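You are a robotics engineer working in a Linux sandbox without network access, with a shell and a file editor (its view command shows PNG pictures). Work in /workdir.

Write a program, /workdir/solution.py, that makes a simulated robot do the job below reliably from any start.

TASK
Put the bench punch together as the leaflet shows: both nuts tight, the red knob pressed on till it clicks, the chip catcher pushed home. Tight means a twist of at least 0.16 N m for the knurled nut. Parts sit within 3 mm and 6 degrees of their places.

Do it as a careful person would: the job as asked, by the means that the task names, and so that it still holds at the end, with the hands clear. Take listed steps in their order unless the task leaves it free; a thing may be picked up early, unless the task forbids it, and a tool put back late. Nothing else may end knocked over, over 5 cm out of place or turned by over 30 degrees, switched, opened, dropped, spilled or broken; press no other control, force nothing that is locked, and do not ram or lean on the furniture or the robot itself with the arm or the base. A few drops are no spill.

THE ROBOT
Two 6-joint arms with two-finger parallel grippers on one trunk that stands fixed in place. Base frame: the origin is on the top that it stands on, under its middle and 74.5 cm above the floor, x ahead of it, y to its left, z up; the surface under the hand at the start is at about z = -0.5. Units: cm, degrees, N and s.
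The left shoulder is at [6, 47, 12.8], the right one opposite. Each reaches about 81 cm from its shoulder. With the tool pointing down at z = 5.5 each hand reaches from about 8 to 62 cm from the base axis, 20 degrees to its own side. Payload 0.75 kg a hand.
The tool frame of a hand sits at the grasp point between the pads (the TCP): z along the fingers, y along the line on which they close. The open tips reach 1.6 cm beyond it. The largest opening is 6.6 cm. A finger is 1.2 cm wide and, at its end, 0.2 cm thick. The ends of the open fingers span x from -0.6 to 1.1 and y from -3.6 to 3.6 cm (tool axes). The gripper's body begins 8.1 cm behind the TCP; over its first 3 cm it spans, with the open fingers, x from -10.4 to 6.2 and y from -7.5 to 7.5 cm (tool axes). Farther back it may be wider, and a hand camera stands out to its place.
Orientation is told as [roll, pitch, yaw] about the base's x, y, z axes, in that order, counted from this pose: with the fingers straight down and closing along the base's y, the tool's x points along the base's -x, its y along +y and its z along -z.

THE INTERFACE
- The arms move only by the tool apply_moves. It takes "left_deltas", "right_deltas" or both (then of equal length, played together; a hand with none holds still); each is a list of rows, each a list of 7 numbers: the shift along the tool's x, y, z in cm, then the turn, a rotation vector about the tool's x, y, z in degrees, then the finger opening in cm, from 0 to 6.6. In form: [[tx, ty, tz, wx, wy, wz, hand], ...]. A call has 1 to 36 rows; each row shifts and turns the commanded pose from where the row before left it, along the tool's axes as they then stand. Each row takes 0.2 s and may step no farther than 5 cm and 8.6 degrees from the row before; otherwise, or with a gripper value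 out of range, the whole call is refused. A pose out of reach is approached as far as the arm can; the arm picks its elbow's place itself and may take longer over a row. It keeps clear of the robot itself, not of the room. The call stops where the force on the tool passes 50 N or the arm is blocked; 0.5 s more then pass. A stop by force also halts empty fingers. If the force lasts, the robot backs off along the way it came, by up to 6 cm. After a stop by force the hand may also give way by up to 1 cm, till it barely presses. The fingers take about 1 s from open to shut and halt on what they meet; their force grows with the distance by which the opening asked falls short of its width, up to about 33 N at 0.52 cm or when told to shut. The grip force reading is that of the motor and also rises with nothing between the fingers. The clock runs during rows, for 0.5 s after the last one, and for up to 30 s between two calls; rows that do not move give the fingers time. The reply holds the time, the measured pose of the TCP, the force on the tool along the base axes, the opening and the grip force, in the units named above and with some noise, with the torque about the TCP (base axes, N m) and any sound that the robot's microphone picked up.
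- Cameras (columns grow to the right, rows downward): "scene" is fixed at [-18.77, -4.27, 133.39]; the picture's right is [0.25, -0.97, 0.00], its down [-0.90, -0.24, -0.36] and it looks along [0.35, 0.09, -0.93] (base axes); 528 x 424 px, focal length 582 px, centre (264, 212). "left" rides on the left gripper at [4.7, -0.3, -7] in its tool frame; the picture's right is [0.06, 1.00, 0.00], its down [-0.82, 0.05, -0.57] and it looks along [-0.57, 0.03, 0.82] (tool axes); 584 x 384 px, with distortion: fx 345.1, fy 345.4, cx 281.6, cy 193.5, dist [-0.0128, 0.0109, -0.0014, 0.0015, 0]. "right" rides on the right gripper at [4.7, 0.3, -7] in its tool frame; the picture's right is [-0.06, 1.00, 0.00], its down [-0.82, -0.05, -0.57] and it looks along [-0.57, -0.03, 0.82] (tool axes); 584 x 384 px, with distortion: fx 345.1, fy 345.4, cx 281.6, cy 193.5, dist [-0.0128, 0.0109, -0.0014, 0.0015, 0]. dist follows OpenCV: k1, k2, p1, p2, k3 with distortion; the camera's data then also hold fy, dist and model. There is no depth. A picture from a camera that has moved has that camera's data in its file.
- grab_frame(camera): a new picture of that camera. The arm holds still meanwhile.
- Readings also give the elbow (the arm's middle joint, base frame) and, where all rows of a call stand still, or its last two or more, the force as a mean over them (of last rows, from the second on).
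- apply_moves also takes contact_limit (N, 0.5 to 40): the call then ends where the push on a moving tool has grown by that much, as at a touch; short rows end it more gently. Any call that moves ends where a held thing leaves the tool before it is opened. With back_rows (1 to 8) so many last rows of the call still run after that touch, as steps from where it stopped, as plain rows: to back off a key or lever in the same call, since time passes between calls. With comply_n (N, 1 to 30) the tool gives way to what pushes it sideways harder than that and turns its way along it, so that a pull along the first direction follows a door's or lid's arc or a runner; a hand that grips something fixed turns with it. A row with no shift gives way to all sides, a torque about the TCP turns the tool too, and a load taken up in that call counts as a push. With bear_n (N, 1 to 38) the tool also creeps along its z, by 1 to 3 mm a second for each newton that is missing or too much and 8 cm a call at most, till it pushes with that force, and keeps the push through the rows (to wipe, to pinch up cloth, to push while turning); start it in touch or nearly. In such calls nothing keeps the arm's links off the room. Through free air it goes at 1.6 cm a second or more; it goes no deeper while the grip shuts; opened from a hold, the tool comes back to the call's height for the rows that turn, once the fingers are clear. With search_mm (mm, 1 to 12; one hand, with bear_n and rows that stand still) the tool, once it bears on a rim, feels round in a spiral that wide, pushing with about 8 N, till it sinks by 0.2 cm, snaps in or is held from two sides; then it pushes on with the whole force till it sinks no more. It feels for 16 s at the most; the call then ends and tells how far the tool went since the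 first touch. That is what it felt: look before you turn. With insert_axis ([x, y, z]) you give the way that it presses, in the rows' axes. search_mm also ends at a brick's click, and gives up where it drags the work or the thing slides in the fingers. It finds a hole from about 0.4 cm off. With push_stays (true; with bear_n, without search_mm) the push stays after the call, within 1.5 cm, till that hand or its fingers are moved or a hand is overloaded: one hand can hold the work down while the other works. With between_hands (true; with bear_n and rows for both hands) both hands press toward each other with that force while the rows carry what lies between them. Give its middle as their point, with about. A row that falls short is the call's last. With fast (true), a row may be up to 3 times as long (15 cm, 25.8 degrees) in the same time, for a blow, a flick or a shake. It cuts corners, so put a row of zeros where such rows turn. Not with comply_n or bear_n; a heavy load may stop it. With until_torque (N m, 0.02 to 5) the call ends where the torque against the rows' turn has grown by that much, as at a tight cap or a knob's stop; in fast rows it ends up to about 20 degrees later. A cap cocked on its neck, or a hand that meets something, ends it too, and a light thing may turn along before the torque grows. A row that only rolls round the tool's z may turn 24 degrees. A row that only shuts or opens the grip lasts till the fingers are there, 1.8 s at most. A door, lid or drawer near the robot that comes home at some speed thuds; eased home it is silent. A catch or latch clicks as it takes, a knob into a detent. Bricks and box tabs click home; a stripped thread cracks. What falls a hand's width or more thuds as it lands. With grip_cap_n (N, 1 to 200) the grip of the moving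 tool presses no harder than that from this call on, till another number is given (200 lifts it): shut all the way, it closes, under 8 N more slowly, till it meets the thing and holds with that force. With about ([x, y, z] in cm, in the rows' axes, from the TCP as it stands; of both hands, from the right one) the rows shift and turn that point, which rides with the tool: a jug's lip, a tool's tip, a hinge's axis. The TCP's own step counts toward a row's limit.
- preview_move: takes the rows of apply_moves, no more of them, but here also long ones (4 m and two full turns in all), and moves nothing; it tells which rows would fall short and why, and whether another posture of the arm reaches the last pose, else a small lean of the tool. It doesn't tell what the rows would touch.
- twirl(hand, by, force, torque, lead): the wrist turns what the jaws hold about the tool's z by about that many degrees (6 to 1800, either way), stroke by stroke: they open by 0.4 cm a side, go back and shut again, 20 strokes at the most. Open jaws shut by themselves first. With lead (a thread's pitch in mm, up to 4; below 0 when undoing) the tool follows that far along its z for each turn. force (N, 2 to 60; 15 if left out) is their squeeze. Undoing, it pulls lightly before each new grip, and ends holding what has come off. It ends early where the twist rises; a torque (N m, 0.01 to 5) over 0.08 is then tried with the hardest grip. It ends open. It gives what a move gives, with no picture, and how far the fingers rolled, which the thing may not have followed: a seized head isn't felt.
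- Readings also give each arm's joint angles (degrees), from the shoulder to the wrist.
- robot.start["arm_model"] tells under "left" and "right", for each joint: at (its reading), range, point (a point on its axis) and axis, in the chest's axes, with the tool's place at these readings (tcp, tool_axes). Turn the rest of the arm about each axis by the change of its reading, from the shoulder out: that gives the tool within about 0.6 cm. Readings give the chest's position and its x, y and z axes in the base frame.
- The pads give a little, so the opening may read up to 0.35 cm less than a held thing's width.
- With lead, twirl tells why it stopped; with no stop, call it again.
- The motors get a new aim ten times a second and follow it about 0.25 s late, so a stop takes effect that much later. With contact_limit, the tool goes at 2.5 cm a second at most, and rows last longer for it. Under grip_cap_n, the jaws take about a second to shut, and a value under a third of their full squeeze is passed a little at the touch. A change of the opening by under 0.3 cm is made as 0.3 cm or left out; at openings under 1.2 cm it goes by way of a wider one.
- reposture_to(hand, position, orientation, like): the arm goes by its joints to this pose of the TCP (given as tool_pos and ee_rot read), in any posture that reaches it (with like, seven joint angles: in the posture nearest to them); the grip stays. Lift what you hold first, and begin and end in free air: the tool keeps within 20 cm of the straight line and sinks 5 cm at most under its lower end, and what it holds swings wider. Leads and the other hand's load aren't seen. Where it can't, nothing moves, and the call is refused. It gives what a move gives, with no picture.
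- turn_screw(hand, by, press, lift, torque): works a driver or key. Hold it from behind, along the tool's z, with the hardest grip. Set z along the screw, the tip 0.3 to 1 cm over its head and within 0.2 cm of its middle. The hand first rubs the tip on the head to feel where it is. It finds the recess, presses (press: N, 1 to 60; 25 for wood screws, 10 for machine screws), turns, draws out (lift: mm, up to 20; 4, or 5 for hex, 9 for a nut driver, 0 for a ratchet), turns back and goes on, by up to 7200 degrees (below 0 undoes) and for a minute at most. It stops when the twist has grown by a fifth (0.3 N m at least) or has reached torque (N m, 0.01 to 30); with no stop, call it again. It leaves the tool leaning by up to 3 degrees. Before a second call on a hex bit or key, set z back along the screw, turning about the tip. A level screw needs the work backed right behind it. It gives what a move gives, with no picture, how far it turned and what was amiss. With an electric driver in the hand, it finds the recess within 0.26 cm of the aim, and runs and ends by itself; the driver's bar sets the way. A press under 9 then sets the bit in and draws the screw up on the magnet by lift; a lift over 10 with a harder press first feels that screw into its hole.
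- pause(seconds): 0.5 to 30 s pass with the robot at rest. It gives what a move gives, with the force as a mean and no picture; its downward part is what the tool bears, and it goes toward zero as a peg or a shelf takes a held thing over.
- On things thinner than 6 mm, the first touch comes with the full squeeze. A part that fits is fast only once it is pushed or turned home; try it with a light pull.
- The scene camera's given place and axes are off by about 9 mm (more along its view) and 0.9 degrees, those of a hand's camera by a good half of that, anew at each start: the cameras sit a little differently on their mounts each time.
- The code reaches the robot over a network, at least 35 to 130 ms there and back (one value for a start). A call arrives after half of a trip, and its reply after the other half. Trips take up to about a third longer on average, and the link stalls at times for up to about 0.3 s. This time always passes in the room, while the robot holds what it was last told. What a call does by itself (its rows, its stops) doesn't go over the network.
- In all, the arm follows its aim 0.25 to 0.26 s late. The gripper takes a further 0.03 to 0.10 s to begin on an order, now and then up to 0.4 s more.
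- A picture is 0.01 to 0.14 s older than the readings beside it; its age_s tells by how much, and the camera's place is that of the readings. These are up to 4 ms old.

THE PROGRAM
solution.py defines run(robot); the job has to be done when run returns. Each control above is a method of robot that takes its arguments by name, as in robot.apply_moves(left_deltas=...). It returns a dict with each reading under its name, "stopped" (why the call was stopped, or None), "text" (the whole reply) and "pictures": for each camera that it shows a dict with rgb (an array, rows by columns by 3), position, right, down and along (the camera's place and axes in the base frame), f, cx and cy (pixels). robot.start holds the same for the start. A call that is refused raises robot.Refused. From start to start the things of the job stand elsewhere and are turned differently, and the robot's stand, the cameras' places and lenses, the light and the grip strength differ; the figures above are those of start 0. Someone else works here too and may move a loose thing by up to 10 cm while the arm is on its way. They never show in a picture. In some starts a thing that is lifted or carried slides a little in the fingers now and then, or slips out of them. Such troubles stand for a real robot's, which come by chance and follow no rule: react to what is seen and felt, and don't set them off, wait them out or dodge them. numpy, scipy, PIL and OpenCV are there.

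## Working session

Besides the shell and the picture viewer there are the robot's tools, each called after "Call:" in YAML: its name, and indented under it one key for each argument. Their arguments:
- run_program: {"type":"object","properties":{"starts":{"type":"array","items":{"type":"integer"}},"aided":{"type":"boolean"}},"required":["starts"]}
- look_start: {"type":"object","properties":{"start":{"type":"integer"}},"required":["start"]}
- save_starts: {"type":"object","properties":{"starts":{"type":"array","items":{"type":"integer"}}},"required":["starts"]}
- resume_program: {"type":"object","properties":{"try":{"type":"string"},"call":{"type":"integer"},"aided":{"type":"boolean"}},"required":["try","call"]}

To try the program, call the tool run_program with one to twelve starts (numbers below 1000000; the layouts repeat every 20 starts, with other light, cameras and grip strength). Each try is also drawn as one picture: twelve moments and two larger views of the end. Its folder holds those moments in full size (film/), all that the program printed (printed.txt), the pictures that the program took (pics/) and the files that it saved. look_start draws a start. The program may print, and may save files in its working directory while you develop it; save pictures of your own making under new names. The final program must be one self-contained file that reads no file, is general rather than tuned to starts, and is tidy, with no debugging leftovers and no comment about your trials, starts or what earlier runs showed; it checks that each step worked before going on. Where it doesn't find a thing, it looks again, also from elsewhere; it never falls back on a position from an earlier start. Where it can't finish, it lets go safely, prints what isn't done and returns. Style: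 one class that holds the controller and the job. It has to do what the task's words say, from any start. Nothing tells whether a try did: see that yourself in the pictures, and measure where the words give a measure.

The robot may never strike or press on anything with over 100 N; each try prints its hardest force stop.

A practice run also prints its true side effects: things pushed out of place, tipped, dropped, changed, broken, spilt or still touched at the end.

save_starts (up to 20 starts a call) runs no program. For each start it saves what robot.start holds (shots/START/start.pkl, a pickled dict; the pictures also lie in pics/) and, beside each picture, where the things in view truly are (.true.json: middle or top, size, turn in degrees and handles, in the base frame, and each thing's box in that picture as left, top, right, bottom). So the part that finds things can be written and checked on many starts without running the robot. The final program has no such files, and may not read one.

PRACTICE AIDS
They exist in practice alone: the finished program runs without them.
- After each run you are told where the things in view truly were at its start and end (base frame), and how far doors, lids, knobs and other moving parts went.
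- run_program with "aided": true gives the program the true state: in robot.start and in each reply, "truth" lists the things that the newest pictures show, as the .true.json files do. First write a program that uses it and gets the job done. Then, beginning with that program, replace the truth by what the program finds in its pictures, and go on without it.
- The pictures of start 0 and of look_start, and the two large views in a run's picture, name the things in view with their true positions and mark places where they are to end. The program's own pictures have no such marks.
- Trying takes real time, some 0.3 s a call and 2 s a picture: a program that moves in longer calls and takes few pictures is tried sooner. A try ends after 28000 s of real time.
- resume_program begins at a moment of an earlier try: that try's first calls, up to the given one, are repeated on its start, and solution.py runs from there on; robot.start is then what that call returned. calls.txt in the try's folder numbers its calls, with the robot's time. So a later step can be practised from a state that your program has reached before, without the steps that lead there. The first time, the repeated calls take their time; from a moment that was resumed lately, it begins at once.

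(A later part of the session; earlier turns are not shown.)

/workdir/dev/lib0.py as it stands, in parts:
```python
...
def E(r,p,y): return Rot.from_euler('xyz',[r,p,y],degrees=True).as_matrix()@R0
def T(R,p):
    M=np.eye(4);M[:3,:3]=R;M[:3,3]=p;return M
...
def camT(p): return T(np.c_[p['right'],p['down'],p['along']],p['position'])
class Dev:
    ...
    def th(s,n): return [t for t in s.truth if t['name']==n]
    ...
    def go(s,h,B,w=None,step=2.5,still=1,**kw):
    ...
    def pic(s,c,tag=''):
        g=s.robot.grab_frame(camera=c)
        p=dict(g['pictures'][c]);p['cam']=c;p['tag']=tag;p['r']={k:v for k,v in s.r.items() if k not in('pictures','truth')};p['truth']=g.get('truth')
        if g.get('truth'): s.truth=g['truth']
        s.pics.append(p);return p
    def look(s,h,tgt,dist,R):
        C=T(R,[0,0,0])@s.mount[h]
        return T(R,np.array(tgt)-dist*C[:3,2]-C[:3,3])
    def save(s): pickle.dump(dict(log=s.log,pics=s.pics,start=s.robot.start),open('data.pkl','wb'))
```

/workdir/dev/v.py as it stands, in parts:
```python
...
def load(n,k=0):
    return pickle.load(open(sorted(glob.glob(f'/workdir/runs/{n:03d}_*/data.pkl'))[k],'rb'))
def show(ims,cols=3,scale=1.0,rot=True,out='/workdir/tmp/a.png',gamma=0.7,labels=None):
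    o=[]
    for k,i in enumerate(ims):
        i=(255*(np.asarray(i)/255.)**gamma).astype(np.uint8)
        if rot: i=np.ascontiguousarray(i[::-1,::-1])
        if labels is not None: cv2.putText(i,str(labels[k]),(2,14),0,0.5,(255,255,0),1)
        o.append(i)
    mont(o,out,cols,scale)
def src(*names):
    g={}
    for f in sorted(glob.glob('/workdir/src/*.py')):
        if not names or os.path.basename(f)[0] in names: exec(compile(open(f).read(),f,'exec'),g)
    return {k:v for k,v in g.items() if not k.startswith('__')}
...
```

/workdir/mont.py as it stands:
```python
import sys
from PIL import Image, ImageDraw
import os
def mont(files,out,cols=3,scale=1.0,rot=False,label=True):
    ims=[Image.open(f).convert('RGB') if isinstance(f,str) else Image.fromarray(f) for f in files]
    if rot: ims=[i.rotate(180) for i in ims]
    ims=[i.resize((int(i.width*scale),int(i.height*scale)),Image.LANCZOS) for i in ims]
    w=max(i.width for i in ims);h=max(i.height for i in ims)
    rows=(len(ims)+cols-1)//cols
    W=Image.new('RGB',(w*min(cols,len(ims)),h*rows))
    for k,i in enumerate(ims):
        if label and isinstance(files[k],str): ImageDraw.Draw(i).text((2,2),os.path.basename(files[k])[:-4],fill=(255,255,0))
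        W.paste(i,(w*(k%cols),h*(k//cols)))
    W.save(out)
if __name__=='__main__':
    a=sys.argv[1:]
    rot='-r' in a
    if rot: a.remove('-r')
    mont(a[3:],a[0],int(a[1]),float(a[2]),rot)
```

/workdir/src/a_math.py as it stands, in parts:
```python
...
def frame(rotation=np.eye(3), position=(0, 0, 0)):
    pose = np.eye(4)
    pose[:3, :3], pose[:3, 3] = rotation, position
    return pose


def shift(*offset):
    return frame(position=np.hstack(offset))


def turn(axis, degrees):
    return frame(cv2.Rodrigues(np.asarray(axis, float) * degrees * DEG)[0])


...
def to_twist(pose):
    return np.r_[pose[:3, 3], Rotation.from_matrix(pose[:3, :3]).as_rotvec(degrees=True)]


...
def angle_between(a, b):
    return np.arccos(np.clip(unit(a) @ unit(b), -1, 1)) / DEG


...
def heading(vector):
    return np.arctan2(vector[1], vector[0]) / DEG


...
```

View /workdir/tmp/a.png

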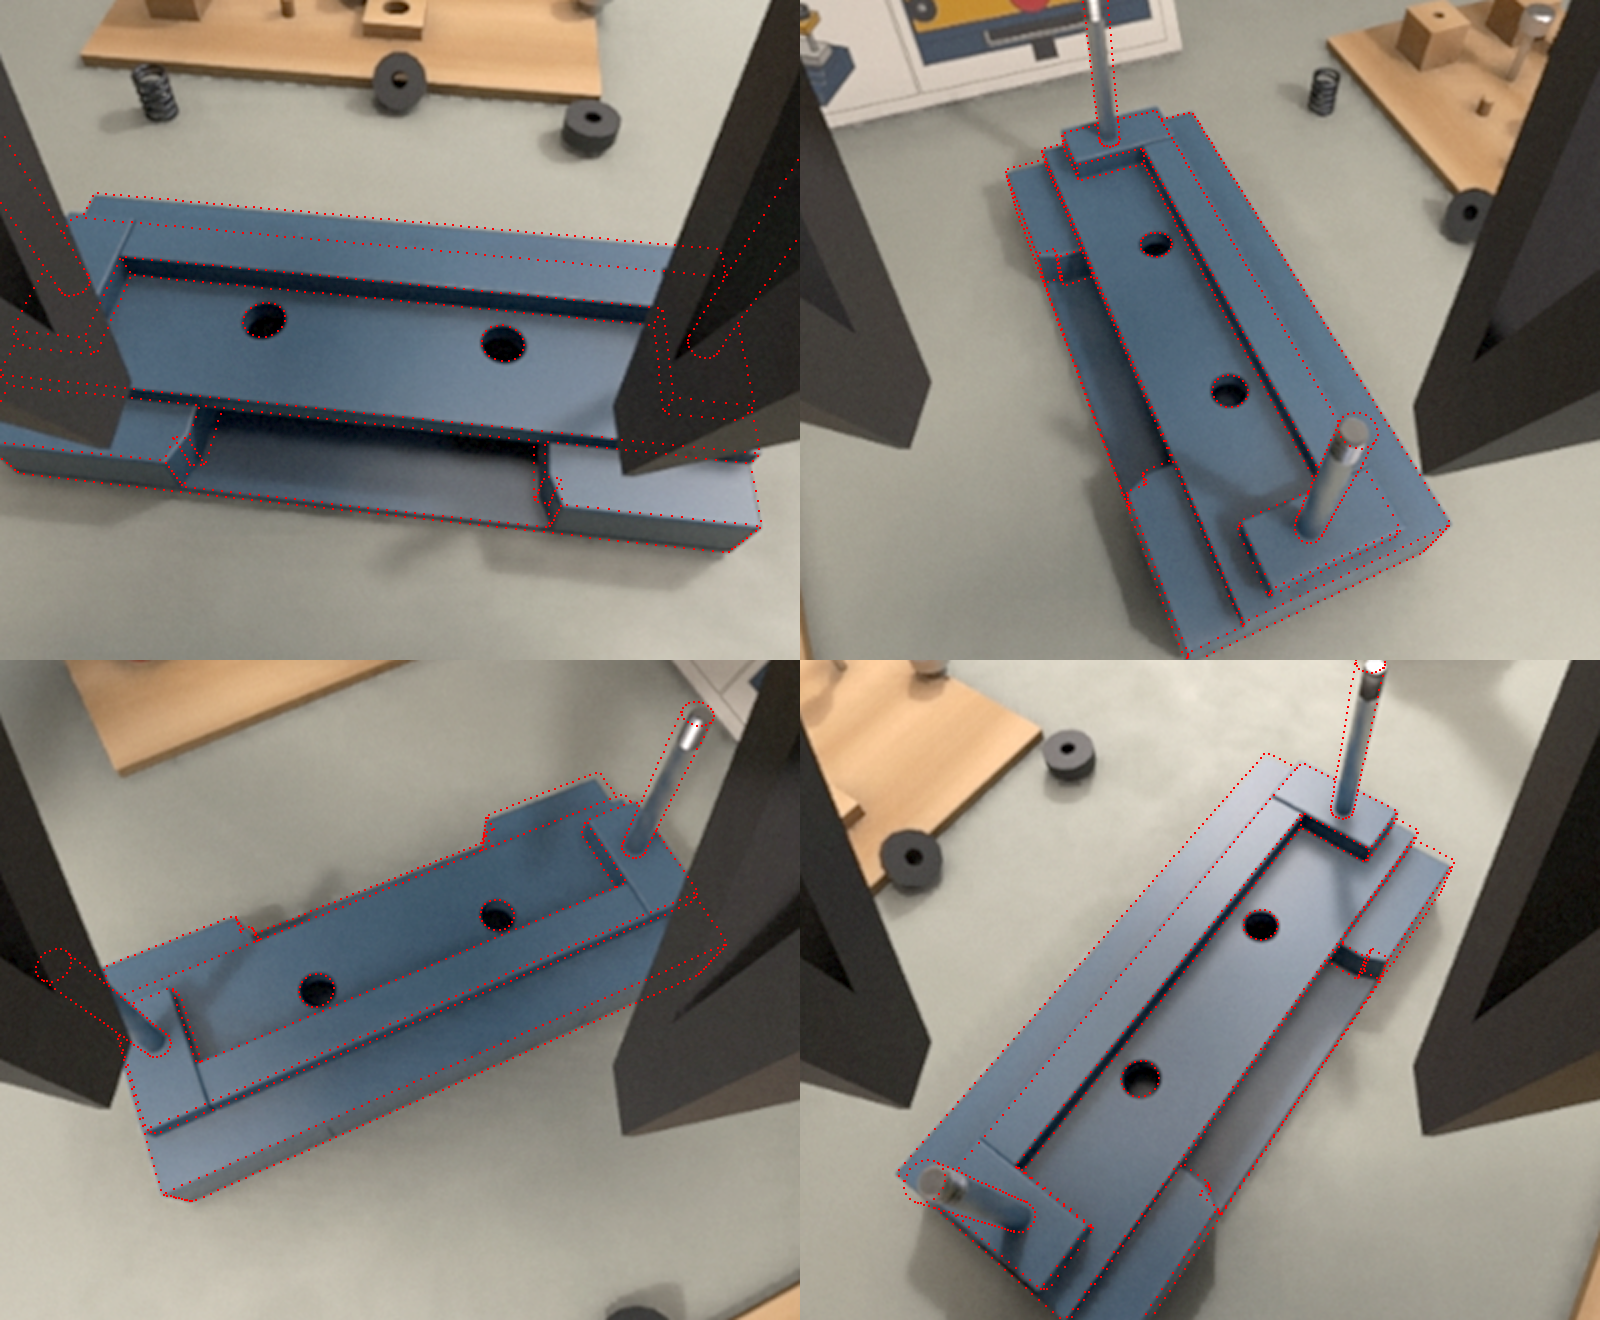

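```bash
cd /workdir && cat > src/c_arm.py <<'EOF'


# ---------------------------------------------------------------------------- the arms

SIDES = {"left": 1, "right": -1}
FINGERS_DOWN = turn(EY, 180)
JOINT_AXES = (2, 1, 1, 2, 1, 2)


def make_chain(start, hand):
    """Link lengths and joint ranges of one arm; the left arm's angles are counted like the right one's."""
    model = start["arm_model"][hand]
    points, used = np.array(model["point"]), [0, 1, 3, 4, 5, 6]
    upper = points[3] - points[1]
    return Record(shoulder=points[1] + start["chest position"], upper=norm(upper), fore=norm(points[5] - points[3]),
                  hand=norm(model["tcp"] - points[5]), crook=angle_between(upper, EZ) * np.sign(
                      upper[:2] @ (points[5] - points[1])[:2]) - model["at"][1],
                  limits=np.array(model["range"])[used], used=used,
                  signs=np.where(np.array(JOINT_AXES) == 2, -SIDES[hand], 1))


def link_frames(chain, joints):
    """The frames of the six joints and, last, of the tool."""
    links = (chain.shoulder, (0, 0, 0), turn(EY, chain.crook)[:3, 2] * chain.upper, EZ * chain.fore, (0, 0, 0), (0, 0, 0))
    pose, frames = np.eye(4), []
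    for link, axis, angle in zip(links, JOINT_AXES, joints):
        pose = pose @ frame(cv2.Rodrigues(np.eye(3)[axis] * angle * DEG)[0], link)
        frames.append(pose)
    return frames + [pose @ shift(0, 0, chain.hand)]


def forward(chain, joints):
    return link_frames(chain, joints)[-1]


def jacobian(chain, joints):
    """Shift (cm) and turn (rad) of the tool along the base axes for one radian of each joint."""
    *frames, tool = link_frames(chain, joints)
    axes = np.array([pose[:3, axis] for pose, axis in zip(frames, JOINT_AXES)])
    return np.c_[np.cross(axes, tool[:3, 3] - np.array(frames)[:, :3, 3]), axes].T


def inverse(chain, pose):
    """Joint angles, elbow up and wrist bent forward, for a pose of the tool; None beyond the arm's length."""
    wrist = pose[:3, 3] - chain.hand * pose[:3, 2] - chain.shoulder
    span = norm(wrist)
    if not 3 < span < chain.upper + chain.fore - 0.05:
        return None
    raised = np.arccos((chain.upper ** 2 + span ** 2 - chain.fore ** 2) / (2 * chain.upper * span)) / DEG
    lowered = np.arccos((chain.fore ** 2 + span ** 2 - chain.upper ** 2) / (2 * chain.fore * span)) / DEG
    slope, waist = angle_between(wrist, EZ), heading(wrist)
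    shoulder = slope - raised - chain.crook
    rest = (turn(EZ, waist) @ turn(EY, slope + lowered))[:3, :3].T @ pose[:3, :3]
    return np.array([waist, shoulder, slope + lowered - shoulder, heading(rest[:, 2]),
                     np.arccos(np.clip(rest[2, 2], -1, 1)) / DEG, heading([-rest[2, 0], rest[2, 1]])])
EOF
cat > dev/fr.py <<'EOF'
from v import *
globals().update(src('a','b','c'))
D=load(3)
ch={h:make_chain(D['start'],h) for h in SIDES}
print(ch)
for h in SIDES:
    L=[l for l in D['log'] if l['h']==h]
    if h=='left': L=L[:12]
    E_=[];TA=[];FK=[]
    for l in L:
        r=l['r'];c=ch[h]
        q=np.array(r[h+'_joint angles'])[c.used]*c.signs
        qc=inverse(c,l['cmd']); qm=inverse(c,pose(r,h))
        tau=jacobian(c,q).T@np.r_[np.array(r[h+'_wrist_force'])/100,r[h+'_moment']]
        E_.append(qc-qm);TA.append(tau);FK.append(qm-q)
    E_=np.array(E_);TA=np.array(TA)
    print(h,'ik-q',np.mean(FK,0),np.std(FK,0))
    for e,t in list(zip(E_,TA))[:12]: print(e.round(2),t.round(2))
    for j in range(6):
        k=np.polyfit(E_[:,j],TA[:,j],1);print(j,k,np.std(TA[:,j]-np.polyval(k,E_[:,j])))
EOF
cd dev; python3 fr.py
```

```text
{'left': namespace(shoulder=array([ 5.98, 47.  , 12.82]), upper=np.float64(30.593538533487752), fore=np.float64(30.00120164260092), hand=np.float64(19.975832898780464), crook=np.float64(11.225963183200578), limits=array([[-175.,  175.],
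       [-104.,   70.],
       [   2.,  178.],
       [-175.,  175.],
       [-105.,  126.],
       [-175.,  175.]]), used=[0, 1, 3, 4, 5, 6], signs=array([-1,  1,  1, -1,  1, -1])), 'right': namespace(shoulder=array([  5.98, -47.  ,  12.82]), upper=np.float64(30.591634477418822), fore=np.float64(29.997888259009166), hand=np.float64(19.975787844287897), crook=np.float64(11.218557829838005), limits=array([[-175.,  175.],
       [-104.,   70.],
       [   2.,  178.],
       [-175.,  175.],
       [-105.,  126.],
       [-175.,  175.]]), used=[0, 1, 3, 4, 5, 6], signs=array([1, 1, 1, 1, 1, 1]))}
left ik-q [ 0.012  0.007  0.009  0.009 -0.031 -0.023] [0.029 0.049 0.078 0.071 0.064 0.068]
[ -2.55  10.58 -18.9    4.5    9.42  12.29] [ 1.    0.99  2.77  0.08  2.44 -0.03]
[ 0.49 -1.    0.56 -0.03 -0.    0.05] [-0.97 -0.31 -2.86 -0.16 -2.19 -0.02]
[ 0.52 -0.61 -0.12 -0.1   0.43  0.04] [-0.42 -0.19 -2.45 -0.21 -1.62 -0.06]
[ 0.31 -0.54 -0.13  0.52  0.35 -0.75] [ 0.04 -0.23 -2.37 -0.31 -1.31 -0.03]
[ 0.27 -0.57  0.15  1.15 -0.04 -1.48] [ 0.   -0.1  -1.51 -0.37 -0.6   0.  ]
[-0.33  0.66 -1.2   0.49  0.66 -0.49] [0.15 0.2  2.31 0.09 1.51 0.08]
[-0.16 -0.2  -0.4   0.2   0.69 -0.79] [-0.02 -0.03 -2.26 -0.05 -1.47  0.06]
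[-0.21  0.68 -0.99 -0.06  0.4  -0.61] [0.22 0.11 1.85 0.08 1.37 0.06]
[ 0.5   0.4  -0.61 -0.12 -0.03 -0.44] [-0.14  0.77  2.5   0.23  1.76  0.05]
[ 0.24  1.13 -2.21 -0.55  1.13 -1.07] [-0.92  1.07  2.01  0.09  2.29  0.02]
[-0.03 -0.78 -0.18  0.14  0.37 -0.67] [ 0.33 -1.03 -3.5  -0.21 -2.84  0.04]
[ 0.45  0.23 -0.47 -0.   -0.13 -0.57] [-0.67  2.25  3.94 -0.06  3.15  0.07]
0 [-0.508 -0.137] 0.34563481784932626
1 [0.103 0.206] 0.7595215566998211
2 [-0.201 -0.375] 2.3951706419697905
3 [ 0.005 -0.069] 0.17912454553094267
4 [ 0.27  -0.091] 1.8703843429833042
5 [-0.005  0.022] 0.04171579071636775
right ik-q [-0.023  0.024  0.013 -0.036 -0.073  0.041] [0.039 0.051 0.084 0.051 0.071 0.056]
[ 0.03 -0.24 -0.04 -0.27  0.63  0.01] [ 0.06  0.02 -1.98  0.05 -1.34  0.08]
[-0.26  0.45  0.26  0.57 -0.11 -0.76] [-0.19 -0.7  -1.   -0.27 -0.02 -0.08]
[-0.17  0.36  0.31  0.79 -0.09 -0.75] [-0.17 -0.76 -1.01 -0.25 -0.02 -0.05]
[-0.26 -0.13 -0.91  0.82  0.33 -1.03] [0.1  0.8  1.08 0.24 0.07 0.06]
[-0.18  0.68 -0.87  0.23  0.52 -0.18] [0.34 0.44 2.1  0.05 0.93 0.08]
[ 0.01  0.9   0.34  0.14 -0.17 -0.09] [ 0.12 -0.93 -1.19  0.16 -0.1   0.04]
[-0.1  -0.12 -0.7  -0.03  0.15  0.39] [-0.05  1.26  1.21 -0.11 -0.19 -0.06]
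[-0.25 -0.15  0.17 -0.09 -0.09 -0.19] [ 0.17 -0.37 -2.09  0.07 -1.07  0.09]
[-0.13  0.57  0.24 -0.17 -0.    0.17] [ 0.16 -0.96 -1.24  0.02 -0.28 -0.02]
[ 0.   -0.11 -0.66 -0.02  0.14 -0.05] [0.29 1.13 1.24 0.22 0.1  0.04]
[-0.31  0.71 -0.94 -0.03  0.55  0.  ] [0.29 0.49 2.27 0.05 1.23 0.14]
[-0.29  0.6   0.28 -0.11  0.17 -0.22] [-0.12 -1.1  -1.35 -0.02 -0.29  0.07]
0 [-0.566  0.012] 0.23004777791418934
1 [-0.658  0.233] 0.9412787767181868
2 [-0.637  0.213] 1.6717346694429893
3 [-0.027  0.017] 0.14673552062174025
4 [-0.336  0.052] 1.0364033438694717
5 [-0.067  0.002] 0.056806670478443046
```

```bash
cd /workdir && cat > solution.py <<'EOF'
import sys; sys.path.insert(0,'/workdir/dev')
from v import *
globals().update(src('a','b','c'))
def run(robot):
    d=Dev(robot)
    d.go('left',T(E(0,0,0),[30,35,24]))
    h='right';c=make_chain(robot.start,h)
    d.go(h,T(E(0,0,0),[30,-5,18]))
    q0=inverse(c,d.cmd[h]);q=q0.copy()
    def path(qs,tag):
        rows=[]
        for q in qs:
            P=forward(c,q); rows.append([float(x) for x in to_twist(inv(d.cmd[h])@P)]+[6.6]); d.cmd[h]=P
        r=robot.apply_moves(right_deltas=rows); d.log.append(dict(h=h,cmd=d.cmd[h].copy(),r=r,tag=tag))
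    for j in range(6):
        for s in [1]*8+[-1]*14+[1]*6:
            q[j]+=s*0.3; path([q],f'j{j}')
    rng=np.random.default_rng(0)
    for name,amps in (('none',[]),('d1',[1.2,-1,.8,-.65,.5,-.4,.3,-.2,.1]),('d2',[1.2,1.2,-1,-1,.8,.8,-.65,-.65,.5,.5,-.4,-.4,.3,.3,-.2,-.2,.1,.1])):
        for k in range(10):
            q=q0+rng.normal(size=6)*.8
            path([q]+[q+a for a in amps]+[q],name)
    d.save()
EOF
```

```text
(no output)
```

Call:
run_program:
  starts: [0]

```text
start 0: the program ran to its end; ended at 221 s after 200 calls; force stops 0; side effects: none; picture: runs/004_start0/film.png
truly, at the start (base frame, cm): bench punch base middle [31.2, 5.2, 5.4], turned 178.0 degrees; chip catcher middle [26.9, 46.1, 1.2], turned -37.0 degrees; guide block middle [45.5, 35.6, 2.2], turned -88.0 degrees; press bar middle [37.9, 35.2, 2.3], turned -88.0 degrees; die bush middle [22.0, -19.5, 1.1], turned -13.0 degrees; punch spring middle [41.4, -25.4, 1.5], turned -176.0 degrees; cutter pin middle [24.7, -24.1, 2.6], turned -132.0 degrees; die bush middle [35.0, -19.0, 1.2], turned 79.0 degrees; punch spring middle [43.8, -9.1, 0.7], turned 133.0 degrees; cutter pin middle [40.6, -20.7, 2.6], turned 80.0 degrees; knurled nut middle [22.7, -9.1, 0.2], turned -113.0 degrees; knurled nut middle [32.1, -11.3, 0.6], turned 56.0 degrees; palm knob middle [26.6, 29.7, 1.6], turned 29.0 degrees; punch parts board middle [35.2, -20.6, 1.3], turned -92.0 degrees; punch bar board middle [35.7, 35.1, 0.4], turned -88.0 degrees; punch leaflet middle [62.3, 17.1, 12.7], turned -92.0 degrees
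truly, at the end (base frame, cm): bench punch base middle [31.2, 5.2, 5.4], turned 178.0 degrees; chip catcher middle [26.9, 46.1, 1.2], turned -37.0 degrees; guide block middle [45.5, 35.6, 2.2], turned -88.0 degrees; press bar middle [37.9, 35.2, 2.3], turned -88.0 degrees; die bush middle [22.0, -19.5, 1.1], turned -13.0 degrees; punch spring middle [41.4, -25.4, 1.5], turned -176.0 degrees; cutter pin middle [24.7, -24.1, 2.6], turned -132.0 degrees; die bush middle [35.0, -19.0, 1.2], turned 79.0 degrees; punch spring middle [43.8, -9.1, 0.7], turned 133.0 degrees; knurled nut middle [22.7, -9.1, 0.2], turned -113.0 degrees; knurled nut middle [32.1, -11.3, 0.6], turned 56.0 degrees; palm knob middle [26.6, 29.7, 1.6], turned 29.0 degrees; punch bar board middle [35.7, 35.1, 0.4], turned -88.0 degrees; punch parts board middle [35.2, -20.6, 1.3], turned -92.0 degrees; punch leaflet middle [62.3, 17.1, 12.7], turned -92.0 degrees
```

```bash
cd /workdir/dev && cat > fr.py <<'EOF'
from v import *
globals().update(src('a','b','c'))
D=load(4);h='right'
c=make_chain(D['start'],h)
L=[l for l in D['log'] if 'tag' in l]
for l in L: l['e']=inverse(c,l['cmd'])-inverse(c,pose(l['r'],h)); l['q']=inverse(c,pose(l['r'],h))
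np.set_printoptions(precision=2,linewidth=220)
for j in range(6):
    print(j,np.array([l['e'][j] for l in L if l['tag']==f'j{j}']))
for n in('none','d1','d2'):
    e=np.array([l['e'] for l in L if l['tag']==n]);p=np.array([pose(l['r'],h)[:3,3]-l['cmd'][:3,3] for l in L if l['tag']==n])
    print(n,e.mean(0),e.std(0),p.mean(0),p.std(0))
e=np.array([l['e'] for l in L]);F=np.array([np.r_[l['r'][h+'_wrist_force'],l['r'][h+'_moment']] for l in L])
A=np.c_[e,np.ones(len(e))];K=np.linalg.lstsq(A,F,rcond=None)[0];print(K.T,(F-A@K).std(0))
J=jacobian(c,L[0]['q']);print((J.T@np.diag([.01]*3+[1]*3)@K.T))
EOF
python3 fr.py
```

```text
0 [ 0.2   0.32  0.32  0.33  0.21  0.23  0.3   0.3  -0.   -0.3  -0.4  -0.37 -0.33 -0.31 -0.29 -0.29 -0.3  -0.29 -0.31 -0.25 -0.25 -0.32 -0.01  0.29  0.26  0.16  0.22 -0.  ]
1 [ 0.08  0.4   0.16  0.45  0.54  0.51  0.44  0.45  0.03 -0.34 -0.58 -0.85 -1.12 -1.29 -1.55 -1.07 -1.31 -1.12 -1.35 -1.32 -1.49 -1.36 -1.   -0.76 -0.32 -0.03  0.25  0.42]
2 [ 0.15  0.1   0.34  0.33  0.34  0.2   0.41  0.71  0.44  0.07 -0.18 -0.1   0.03  0.1  -0.05 -0.16 -0.12  0.23  0.02  0.26  0.02  0.3   0.71  1.06  0.77  0.66  0.71  0.56]
3 [ 0.29  0.45  0.44  0.38  0.46  0.36  0.41  0.5   0.03 -0.05 -0.13 -0.2  -0.06 -0.13 -0.16 -0.14  0.09  0.01 -0.02 -0.05 -0.12 -0.19  0.11  0.2   0.29  0.37  0.36  0.35]
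4 [ 0.29  0.02  0.18 -0.23  0.19 -0.03  0.27 -0.26 -0.57 -0.25 -0.54  0.04 -0.28 -0.25 -0.21 -0.76 -0.25 -0.55  0.19 -0.44 -0.42 -0.5   0.21  0.23 -0.27  0.02  0.17 -0.44]
5 [ 0.19  0.29  0.5   0.49  0.48  0.5   0.53  0.6   0.3   0.02 -0.3  -0.39 -0.58 -0.27 -0.5  -0.08 -0.31 -0.61 -0.19 -0.47 -0.61 -0.06  0.32  0.39  0.31  0.29  0.23  0.52]
none [ 0.04 -0.41  0.59  0.1  -0.36  0.01] [0.18 0.45 0.45 0.19 0.23 0.16] [ 0.12  0.06 -0.04] [0.1  0.14 0.33]
d1 [-0.15 -0.5   0.14  0.12 -0.21 -0.12] [0.1  0.23 0.21 0.07 0.23 0.08] [-0.07  0.06 -0.35] [0.07 0.08 0.17]
d2 [-0.09 -0.29  0.12  0.08 -0.23 -0.06] [0.1  0.24 0.24 0.09 0.15 0.17] [-0.05  0.01 -0.18] [0.09 0.09 0.21]
[[-0.73 -3.16  4.98  0.21  8.07 -0.82 -1.  ]
 [-3.85 -5.41  8.75 -0.62 14.73 -2.   -1.76]
 [-2.08  0.8   5.66 -0.12  6.23 -0.76 -0.58]
 [ 0.07 -0.02 -0.05 -0.07 -0.05  0.07  0.03]
 [-0.03  0.01  0.03 -0.14  0.02 -0.03 -0.  ]
 [ 0.09 -0.02  0.01  0.07  0.02  0.15 -0.  ]] [1.28 2.04 1.1  0.07 0.05 0.03]
[[-0.52  0.02  0.02 -0.16  0.15  0.01 -0.  ]
 [ 0.73 -0.69 -2.14  0.03 -2.08  0.17  0.15]
 [ 1.26  1.   -3.58  0.11 -5.06  0.56  0.54]
 [-0.24  0.01 -0.   -0.25  0.04 -0.05  0.01]
 [ 0.66  1.28 -1.95  0.08 -3.3   0.35  0.38]
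 [-0.09  0.02 -0.01 -0.07 -0.02 -0.15  0.  ]]
```

```bash
cd /workdir/dev && cat > fr.py <<'EOF'
from v import *
globals().update(src('a','b','c'))
D=load(4);h='right'
c=make_chain(D['start'],h)
L=[l for l in D['log'] if 'tag' in l]
np.set_printoptions(precision=2,linewidth=220,sign=' ',floatmode='fixed')
q0=inverse(c,L[0]['cmd'])
for l in L[::1]:
    if l['tag'] in('j1','j4'):
        r=l['r']
        print(l['tag'],(inverse(c,l['cmd'])-q0)[int(l['tag'][1])].round(1),r[h+'_joint angles'],pose(r,h)[:3,3]-l['cmd'][:3,3],r[h+'_wrist_force'])
EOF
python3 fr.py
```

```text
j1 0.3 [60.2, 25.9, 0.0, 62.9, 0.0, 91.6, 60.3] [-0.01 -0.09  0.05] [-2.1, -4.1, -2.1]
j1 0.6 [60.2, 25.9, 0.0, 62.9, 0.0, 91.5, 60.3] [-0.01 -0.11  0.31] [-1.2, -2.8, 0.6]
j1 0.9 [60.2, 26.5, 0.0, 62.9, 0.0, 91.8, 60.3] [-0.04 -0.15  0.12] [-5.2, -9.1, -3.6]
j1 1.2 [60.2, 26.5, 0.0, 62.9, 0.0, 91.4, 60.3] [-0.01 -0.03  0.35] [-0.8, -1.2, 0.7]
j1 1.5 [60.2, 26.7, 0.0, 62.9, 0.0, 91.4, 60.3] [ 0.00 -0.05  0.45] [-2.3, -2.8, 0.4]
j1 1.8 [60.2, 27.0, 0.0, 62.9, 0.0, 91.4, 60.3] [ 0.00 -0.06  0.40] [-2.7, -4.1, -0.5]
j1 2.1 [60.2, 27.4, 0.0, 62.9, 0.0, 91.4, 60.3] [ 0.01 -0.06  0.40] [-2.1, -3.5, -0.4]
j1 2.4 [60.2, 27.7, 0.0, 62.9, 0.0, 91.5, 60.3] [-0.01 -0.07  0.36] [-3.5, -5.5, -1.5]
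j1 2.1 [60.2, 27.8, 0.0, 62.6, 0.0, 92.0, 60.3] [-0.03 -0.11  0.15] [-5.1, -9.0, -2.6]
j1 1.8 [60.2, 27.8, 0.0, 62.6, 0.0, 91.4, 60.3] [ 0.10  0.11 -0.11] [2.1, 6.7, 2.1]
j1 1.5 [60.2, 27.8, 0.0, 62.6, 0.0, 91.8, 60.3] [ 0.04 -0.00 -0.36] [-1.6, -3.6, -2.5]
j1 1.2 [60.2, 27.8, 0.0, 62.6, 0.0, 91.8, 60.3] [ 0.04  0.01 -0.62] [-1.2, -1.8, -1.8]
j1 0.9 [60.2, 27.7, 0.0, 62.6, 0.0, 91.5, 60.3] [ 0.10  0.12 -0.80] [4.3, 7.2, 0.1]
j1 0.6 [60.2, 27.7, 0.0, 62.6, 0.0, 91.8, 60.3] [ 0.06  0.03 -0.99] [1.9, 1.7, -2.8]
j1 0.3 [60.2, 27.6, 0.0, 62.4, 0.0, 92.1, 60.3] [ 0.04  0.03 -1.07] [0.0, 0.0, -4.1]
j1 0.0 [60.2, 26.9, 0.0, 62.4, 0.0, 91.6, 60.3] [ 0.13  0.15 -0.74] [6.1, 7.9, 1.2]
j1 -0.3 [60.2, 26.7, 0.0, 62.4, 0.0, 91.7, 60.3] [ 0.12  0.15 -0.79] [4.6, 6.2, -1.0]
j1 -0.6 [60.2, 26.2, 0.0, 62.5, 0.0, 91.4, 60.3] [ 0.15  0.22 -0.67] [6.0, 10.8, 2.2]
j1 -0.9 [60.2, 26.2, 0.0, 62.5, 0.0, 91.8, 60.3] [ 0.11  0.10 -0.92] [0.2, 0.3, -3.2]
j1 -1.2 [60.2, 25.9, 0.0, 62.5, 0.0, 91.8, 60.3] [ 0.10  0.10 -0.94] [2.7, 4.9, -0.9]
j1 -1.5 [60.2, 25.7, 0.0, 62.5, 0.0, 91.7, 60.3] [ 0.12  0.15 -0.98] [1.6, 3.5, -2.1]
j1 -1.8 [60.2, 25.3, 0.0, 62.4, 0.0, 91.7, 60.3] [ 0.11  0.15 -0.91] [2.4, 5.8, -1.4]
j1 -1.5 [60.2, 25.2, 0.0, 62.5, 0.0, 91.4, 60.3] [ 0.15  0.17 -0.61] [6.0, 10.6, 3.2]
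j1 -1.2 [60.2, 25.2, 0.0, 62.5, 0.0, 91.7, 60.3] [ 0.07  0.06 -0.40] [0.9, 0.6, -1.1]
j1 -0.9 [60.2, 25.2, 0.0, 62.5, 0.0, 91.5, 60.3] [ 0.08  0.10 -0.13] [2.4, 3.7, 2.5]
j1 -0.6 [60.2, 25.2, 0.0, 62.9, 0.0, 91.0, 60.3] [ 0.10  0.10 -0.07] [3.7, 5.4, 3.1]
j1 -0.3 [60.2, 25.2, 0.0, 62.9, 0.0, 91.4, 60.3] [-0.01 -0.05  0.17] [-2.3, -4.3, 0.2]
j1 0.0 [60.2, 25.3, 0.0, 63.1, 0.0, 91.1, 60.3] [ 0.02 -0.02  0.23] [-2.4, -2.6, -0.3]
j4 0.3 [60.2, 25.9, 0.0, 62.6, -0.2, 91.4, 60.3] [ 0.21  0.14  0.03] [2.7, 6.1, 3.3]
j4 0.6 [60.2, 25.9, 0.0, 62.6, -0.2, 92.0, 60.3] [ 0.15  0.05  0.03] [-0.6, -0.4, -0.6]
j4 0.9 [60.2, 25.9, 0.0, 62.6, 0.0, 92.1, 60.3] [ 0.11  0.13  0.03] [3.0, 2.4, 0.7]
j4 1.2 [60.2, 25.9, 0.0, 62.6, 0.0, 92.8, 60.3] [ 0.05  0.06  0.02] [-1.9, -4.4, -3.0]
j4 1.5 [60.2, 25.9, 0.0, 62.6, 0.0, 92.8, 60.3] [ 0.10  0.16  0.01] [2.5, 4.9, 2.9]
j4 1.8 [60.2, 25.9, 0.0, 62.6, 0.0, 93.3, 60.3] [ 0.05  0.06  0.03] [0.0, -0.5, -0.5]
j4 2.1 [60.2, 25.9, 0.0, 62.6, 0.0, 93.3, 60.3] [ 0.10  0.16  0.03] [-0.5, -0.4, 0.3]
j4 2.4 [60.2, 25.9, 0.0, 62.6, 0.0, 94.0, 60.3] [ 0.04  0.03  0.02] [-3.4, -5.7, -2.7]
j4 2.1 [60.2, 25.9, 0.0, 62.5, 0.0, 94.1, 60.3] [-0.03 -0.08  0.05] [-5.5, -8.8, -4.1]
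j4 1.8 [60.2, 25.9, 0.0, 62.5, 0.0, 93.4, 60.3] [ 0.04  0.05  0.05] [0.7, 0.1, 0.7]
j4 1.5 [60.2, 25.9, 0.0, 62.5, 0.0, 93.4, 60.3] [-0.01 -0.05  0.05] [-2.7, -5.5, -2.0]
j4 1.2 [60.2, 25.9, 0.0, 62.5, 0.0, 92.7, 60.3] [ 0.08  0.07  0.04] [0.3, 1.3, 0.8]
j4 0.9 [60.2, 25.9, 0.0, 62.5, 0.0, 92.7, 60.3] [ 0.03 -0.01  0.04] [-3.1, -5.1, -1.3]
j4 0.6 [60.2, 25.9, 0.0, 62.5, -0.2, 92.2, 60.3] [ 0.09 -0.02  0.06] [0.3, 0.6, 1.5]
j4 0.3 [60.2, 25.9, 0.0, 62.5, 0.0, 91.9, 60.3] [ 0.04  0.05  0.05] [0.6, 1.4, 1.0]
j4 0.0 [60.2, 25.9, 0.0, 62.4, 0.0, 92.2, 60.3] [-0.04 -0.08  0.11] [-5.4, -9.4, -4.4]
j4 -0.3 [60.2, 25.9, 0.0, 62.4, -0.1, 91.4, 60.3] [ 0.10  0.07  0.13] [0.0, 0.8, 1.2]
j4 -0.6 [60.2, 25.9, 0.0, 62.4, -0.1, 91.4, 60.3] [ 0.05 -0.02  0.13] [-2.0, -4.3, -2.5]
j4 -0.9 [60.2, 25.9, 0.0, 62.8, -0.1, 90.3, 60.3] [ 0.09  0.08 -0.11] [1.1, 3.1, 1.0]
j4 -1.2 [60.2, 25.9, 0.0, 62.8, -0.1, 90.7, 60.3] [-0.03 -0.14 -0.11] [-4.4, -7.6, -3.0]
j4 -1.5 [60.2, 25.9, 0.0, 62.8, -0.1, 90.3, 60.3] [-0.02 -0.10 -0.11] [-1.9, -4.0, -1.2]
j4 -1.8 [60.2, 25.9, 0.0, 62.8, -0.1, 90.1, 60.3] [-0.00 -0.12 -0.12] [-3.4, -5.6, -2.1]
j4 -1.5 [60.2, 25.9, 0.0, 62.8, -0.1, 89.8, 60.3] [ 0.09  0.04 -0.11] [0.2, -0.7, -1.8]
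j4 -1.2 [60.2, 25.9, 0.0, 62.8, -0.1, 89.9, 60.3] [ 0.12  0.09 -0.10] [2.6, 4.1, -0.2]
j4 -0.9 [60.2, 25.9, 0.0, 62.8, -0.1, 90.8, 60.3] [ 0.01 -0.06 -0.10] [-3.1, -6.3, -2.9]
j4 -0.6 [60.2, 25.9, 0.0, 62.8, -0.1, 90.8, 60.3] [ 0.07  0.02 -0.09] [-1.1, -2.9, -1.8]
j4 -0.3 [60.2, 25.9, 0.0, 62.8, -0.1, 90.9, 60.3] [ 0.10  0.08 -0.09] [2.6, 2.3, 0.3]
j4 0.0 [60.2, 25.9, 0.0, 62.8, -0.1, 91.8, 60.3] [ 0.00 -0.09 -0.09] [-3.8, -6.2, -2.8]
```

```bash
cd /workdir && cat > solution.py <<'EOF'
import sys; sys.path.insert(0,'/workdir/dev')
from v import *
globals().update(src('a','b','c'))
def run(robot):
    d=Dev(robot)
    ch={h:make_chain(robot.start,h) for h in SIDES}
    bt=d.th('bench punch base')[0];b=np.array(bt['centre']);b[2]-=3
    def jgo(h,P,tag=None):
        c=ch[h];qa=inverse(c,d.cmd[h]);qb=inverse(c,P)
        n=int(max(1,np.abs(qb-qa).sum()/7+1));rows=[]
        for i in range(1,n+1):
            Q=forward(c,qa+(qb-qa)*i/n); rows.append([float(x) for x in to_twist(inv(d.cmd[h])@Q)]+[d.w[h]]); d.cmd[h]=Q
        rows.append([0]*6+[d.w[h]])
        for i in range(0,len(rows),36): d.r=r=robot.apply_moves(**{h+'_deltas':rows[i:i+36]})
        if 'reach' in r['text'] or r['stopped']: print(r['text'][-400:]); d.cmd[h]=pose(r,h)
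        d.log.append(dict(h=h,cmd=d.cmd[h].copy(),r=r,tag=tag))
    rng=np.random.default_rng(int(b[0]*10))
    for h in SIDES: d.go(h,T(E(0,0,0),[28,42*SIDES[h],24]))
    for h in SIDES:
        c=ch[h];n=0
        while n<22:
            R=Rot.from_rotvec(np.r_[rng.normal(size=2)*22,0],degrees=True).as_matrix()@E(0,0,rng.uniform(-180,180))
            P=d.look(h,b+np.r_[rng.normal(size=2)*2,0],rng.uniform(23,34),R)
            q=inverse(c,P)
            if q is None or (q<c.limits[:,0]+5).any() or (q>c.limits[:,1]-5).any() or P[2,3]<16 or abs(q[3])>80 or P[0,3]>40 or P[0,3]<18 or P[2,2]>-.6: continue
            Q=d.cmd[h].copy()
            jgo(h,P); p=d.pic(h,'base');p['cmd']=d.cmd[h].copy();n+=1
        jgo(h,T(E(0,0,0),[b[0]-10,b[1],17]))
        q=inverse(c,d.cmd[h])
        if h=='right':
            for j in (4,3,1):
              for s in [1]*3+[-1]*6+[1]*3:
                q[j]+=s*(0.3 if j>1 else .5); jgo(h,forward(c,q)); p=d.pic(h,f'j{j}');p['cmd']=d.cmd[h].copy()
        jgo(h,T(E(0,0,0),[28,42*SIDES[h],24]))
        jgo(h,T(E(0,10,SIDES[h]*20),[36,62*SIDES[h],10]))
        for w in (6.6,5.5,4.5,3.5,2.5,1.5):
            d.go(h,d.cmd[h],w,still=4); d.pic(h,'fing')
        d.w[h]=6.6
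        jgo(h,T(E(0,0,0),[28,42*SIDES[h],24]))
    if abs(b[0]-31.2)<.2:
        jgo('left',T(E(0,-55,-90),[32,12,29]))
        for y,w in ((0,6.6),(90,6.6),(90,2),(180,2)):
            d.w['right']=w
            jgo('right',T(E(0,0,y),[32,-17,20])); d.go('right',d.cmd['right'],still=3); d.pic('left','grip')
        for y,w in ((90,2),(0,2)):
            jgo('right',T(E(0,0,y),[32,-6,26])); d.pic('left','grip')
    d.save()
EOF
```

```text
(no output)
```

Call:
run_program:
  starts: [0,2]
  aided: true

```text
start 0: the program ran to its end; ended at 441 s after 225 calls; force stops 0; side effects: none; picture: runs/005_start0/film.png
truly, at the start (base frame, cm): bench punch base middle [31.2, 5.2, 5.4], turned 178.0 degrees; chip catcher middle [26.9, 46.1, 1.2], turned -37.0 degrees; guide block middle [45.5, 35.6, 2.2], turned -88.0 degrees; press bar middle [37.9, 35.2, 2.3], turned -88.0 degrees; die bush middle [22.0, -19.5, 1.1], turned -13.0 degrees; punch spring middle [41.4, -25.4, 1.5], turned -176.0 degrees; cutter pin middle [24.7, -24.1, 2.6], turned -132.0 degrees; die bush middle [35.0, -19.0, 1.2], turned 79.0 degrees; punch spring middle [43.8, -9.1, 0.7], turned 133.0 degrees; cutter pin middle [40.6, -20.7, 2.6], turned 80.0 degrees; knurled nut middle [22.7, -9.1, 0.2], turned -113.0 degrees; knurled nut middle [32.1, -11.3, 0.6], turned 56.0 degrees; palm knob middle [26.6, 29.7, 1.6], turned 29.0 degrees; punch parts board middle [35.2, -20.6, 1.3], turned -92.0 degrees; punch bar board middle [35.7, 35.1, 0.4], turned -88.0 degrees; punch leaflet middle [62.3, 17.1, 12.7], turned -92.0 degrees
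truly, at the end (base frame, cm): bench punch base middle [31.2, 5.2, 5.4], turned 178.0 degrees; chip catcher middle [26.9, 46.1, 1.2], turned -37.0 degrees; guide block middle [45.5, 35.6, 2.2], turned -88.0 degrees; press bar middle [37.9, 35.2, 2.3], turned -88.0 degrees; die bush middle [22.0, -19.5, 1.1], turned -13.0 degrees; punch spring middle [41.4, -25.4, 1.5], turned -176.0 degrees; cutter pin middle [24.7, -24.1, 2.6], turned -132.0 degrees; die bush middle [35.0, -19.0, 1.2], turned 79.0 degrees; punch spring middle [43.8, -9.1, 0.7], turned 133.0 degrees; cutter pin middle [40.6, -20.7, 2.6], turned 80.0 degrees; knurled nut middle [22.7, -9.1, 0.2], turned -113.0 degrees; knurled nut middle [32.1, -11.3, 0.6], turned 56.0 degrees; palm knob middle [26.6, 29.7, 1.6], turned 29.0 degrees; punch parts board middle [35.2, -20.6, 1.3], turned -92.0 degrees; punch leaflet middle [62.3, 17.1, 12.7], turned -92.0 degrees; punch bar board middle [35.7, 35.1, 0.4], turned -88.0 degrees

start 2: the program ran to its end; ended at 450 s after 213 calls; force stops 0; side effects: none; picture: runs/005_start2/film.png
truly, at the start (base frame, cm): bench punch base middle [28.4, 2.4, 5.8], turned -77.0 degrees; chip catcher middle [25.2, 33.8, 1.5], turned 97.0 degrees; guide block middle [43.2, 41.3, 2.3], turned -89.0 degrees; press bar middle [32.6, 34.7, 2.3], turned -83.0 degrees; die bush middle [41.1, -15.3, 1.5], turned 71.0 degrees; punch spring middle [21.2, -14.4, 1.8], turned -4.0 degrees; cutter pin middle [20.6, -17.6, 3.0], turned 96.0 degrees; die bush middle [36.7, -10.5, 0.7], turned 65.0 degrees; punch spring middle [24.5, -25.6, 1.8], turned -54.0 degrees; cutter pin middle [38.0, -22.8, 3.0], turned 158.0 degrees; knurled nut middle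 [26.9, -12.9, 1.1], turned 77.0 degrees; knurled nut middle [17.8, -28.9, 0.9], turned -32.0 degrees; palm knob middle [25.8, 24.4, 2.0], turned 176.0 degrees; punch bar board middle [34.1, 31.5, 0.7], turned -83.0 degrees; punch parts board middle [32.5, -22.5, 1.6], turned -94.0 degrees; punch leaflet middle [60.3, 1.2, 13.1], turned -91.0 degrees
truly, at the end (base frame, cm): bench punch base middle [28.4, 2.4, 5.8], turned -77.0 degrees; chip catcher middle [25.2, 33.8, 1.5], turned 97.0 degrees; guide block middle [43.2, 41.3, 2.3], turned -89.0 degrees; press bar middle [32.6, 34.7, 2.3], turned -83.0 degrees; die bush middle [41.1, -15.3, 1.5], turned 71.0 degrees; punch spring middle [21.2, -14.4, 1.8], turned -4.0 degrees; cutter pin middle [20.6, -17.6, 3.0], turned 96.0 degrees; die bush middle [36.7, -10.5, 0.7], turned 65.0 degrees; punch spring middle [24.5, -25.6, 1.8], turned -54.0 degrees; cutter pin middle [38.0, -22.8, 3.0], turned 158.0 degrees; knurled nut middle [26.9, -12.9, 1.1], turned 77.0 degrees; knurled nut middle [17.8, -28.9, 0.9], turned -32.0 degrees; palm knob middle [25.8, 24.4, 2.0], turned 176.0 degrees; punch bar board middle [34.1, 31.5, 0.7], turned -83.0 degrees; punch parts board middle [32.5, -22.5, 1.6], turned -94.0 degrees
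```

```bash
cd /workdir/dev; ls ../runs; python3 -c "
from v import *
D=load(5);P=[p for p in D['pics'] if p['tag']=='grip']
show([p['rgb'] for p in P],3,.95,gamma=.55)
"
```

```text
002_start0
003_start0
004_start0
005_start0
005_start2
```

View /workdir/tmp/a.png

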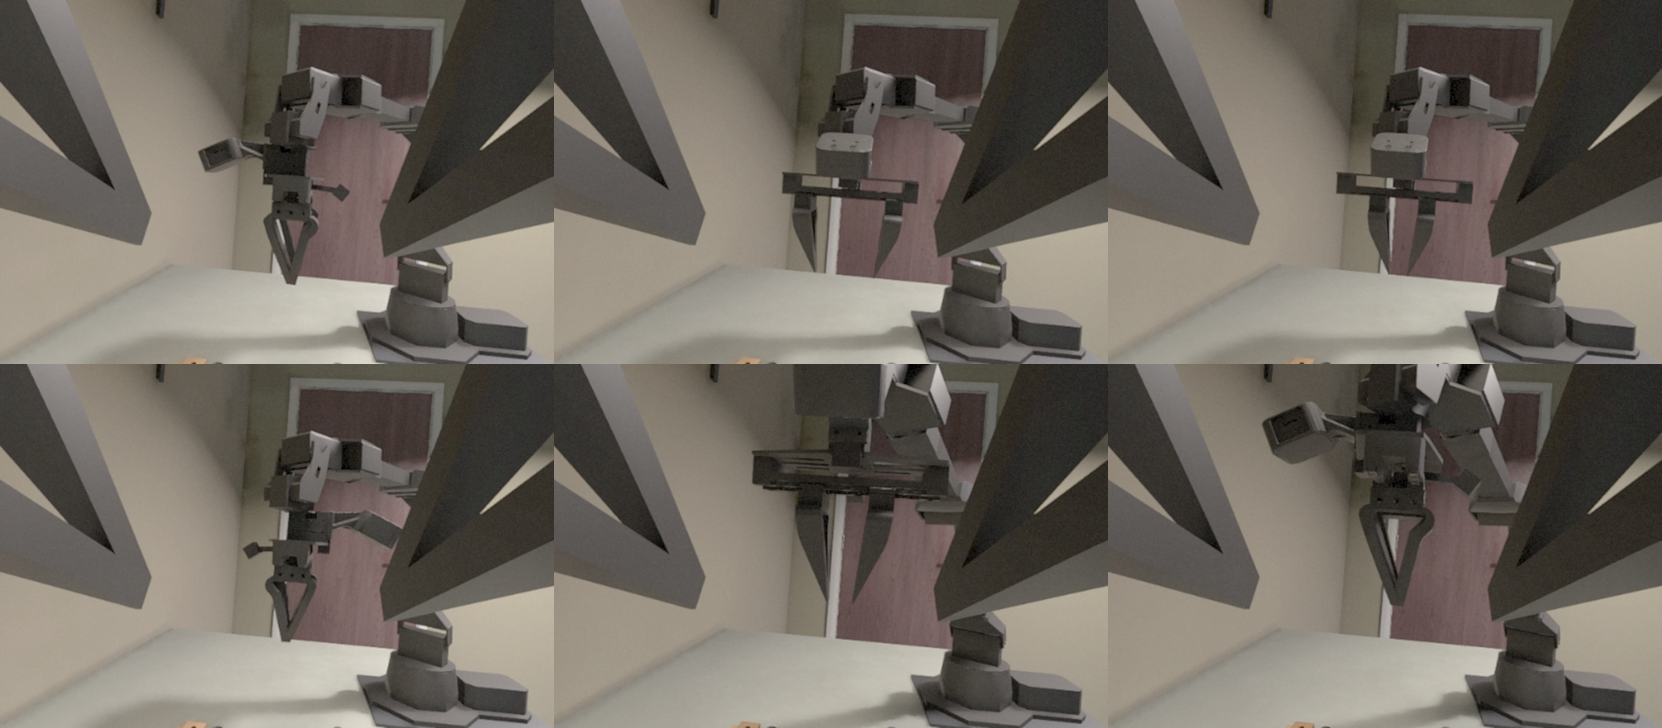

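```bash
cd /workdir/dev && python3 -c "
from v import *
D=load(5);P=[p for p in D['pics'] if p['tag']=='fing']
print([(p['cam'],p['r'][p['cam']+'_width'],p['r'][p['cam']+'_finger_force']) for p in P])
for k in (0,1):
  D=load(5,k)
  for h in('left','right'):
    p=D['start']['pictures'][h];print((np.linalg.inv(pose(D['start'],h))@camT(p))[:3].ravel(),p['f'],p['cx'],p['cy'])
show([P[i]['rgb'] for i in (0,3,5,6,9,11)],3,1,gamma=.45,rot=False)
"
```

```text
[('left', 6.6, 0.0), ('left', 5.49, 0.0), ('left', 4.5, 0.2), ('left', 3.5, 0.0), ('left', 2.51, 0.0), ('left', 1.49, 0.0), ('right', 6.6, 0.0), ('right', 5.49, 0.1), ('right', 4.5, 0.1), ('right', 3.5, 0.0), ('right', 2.51, 0.1), ('right', 1.49, 0.0)]
[ 0.059 -0.818 -0.573  4.753  0.998  0.048  0.035 -0.277 -0.001 -0.574  0.819 -7.063] 345.1 281.6 193.5
[-0.06  -0.818 -0.572  4.658  0.998 -0.05  -0.033  0.177 -0.002 -0.573  0.819 -7.012] 345.1 281.6 193.5
[ 0.059 -0.816 -0.574  4.22   0.998  0.047  0.035 -0.229 -0.001 -0.576  0.818 -6.321] 345.1 281.6 193.5
[-0.06  -0.817 -0.573  4.669  0.998 -0.05  -0.033  0.118 -0.002 -0.574  0.819 -7.001] 345.1 281.6 193.5
```

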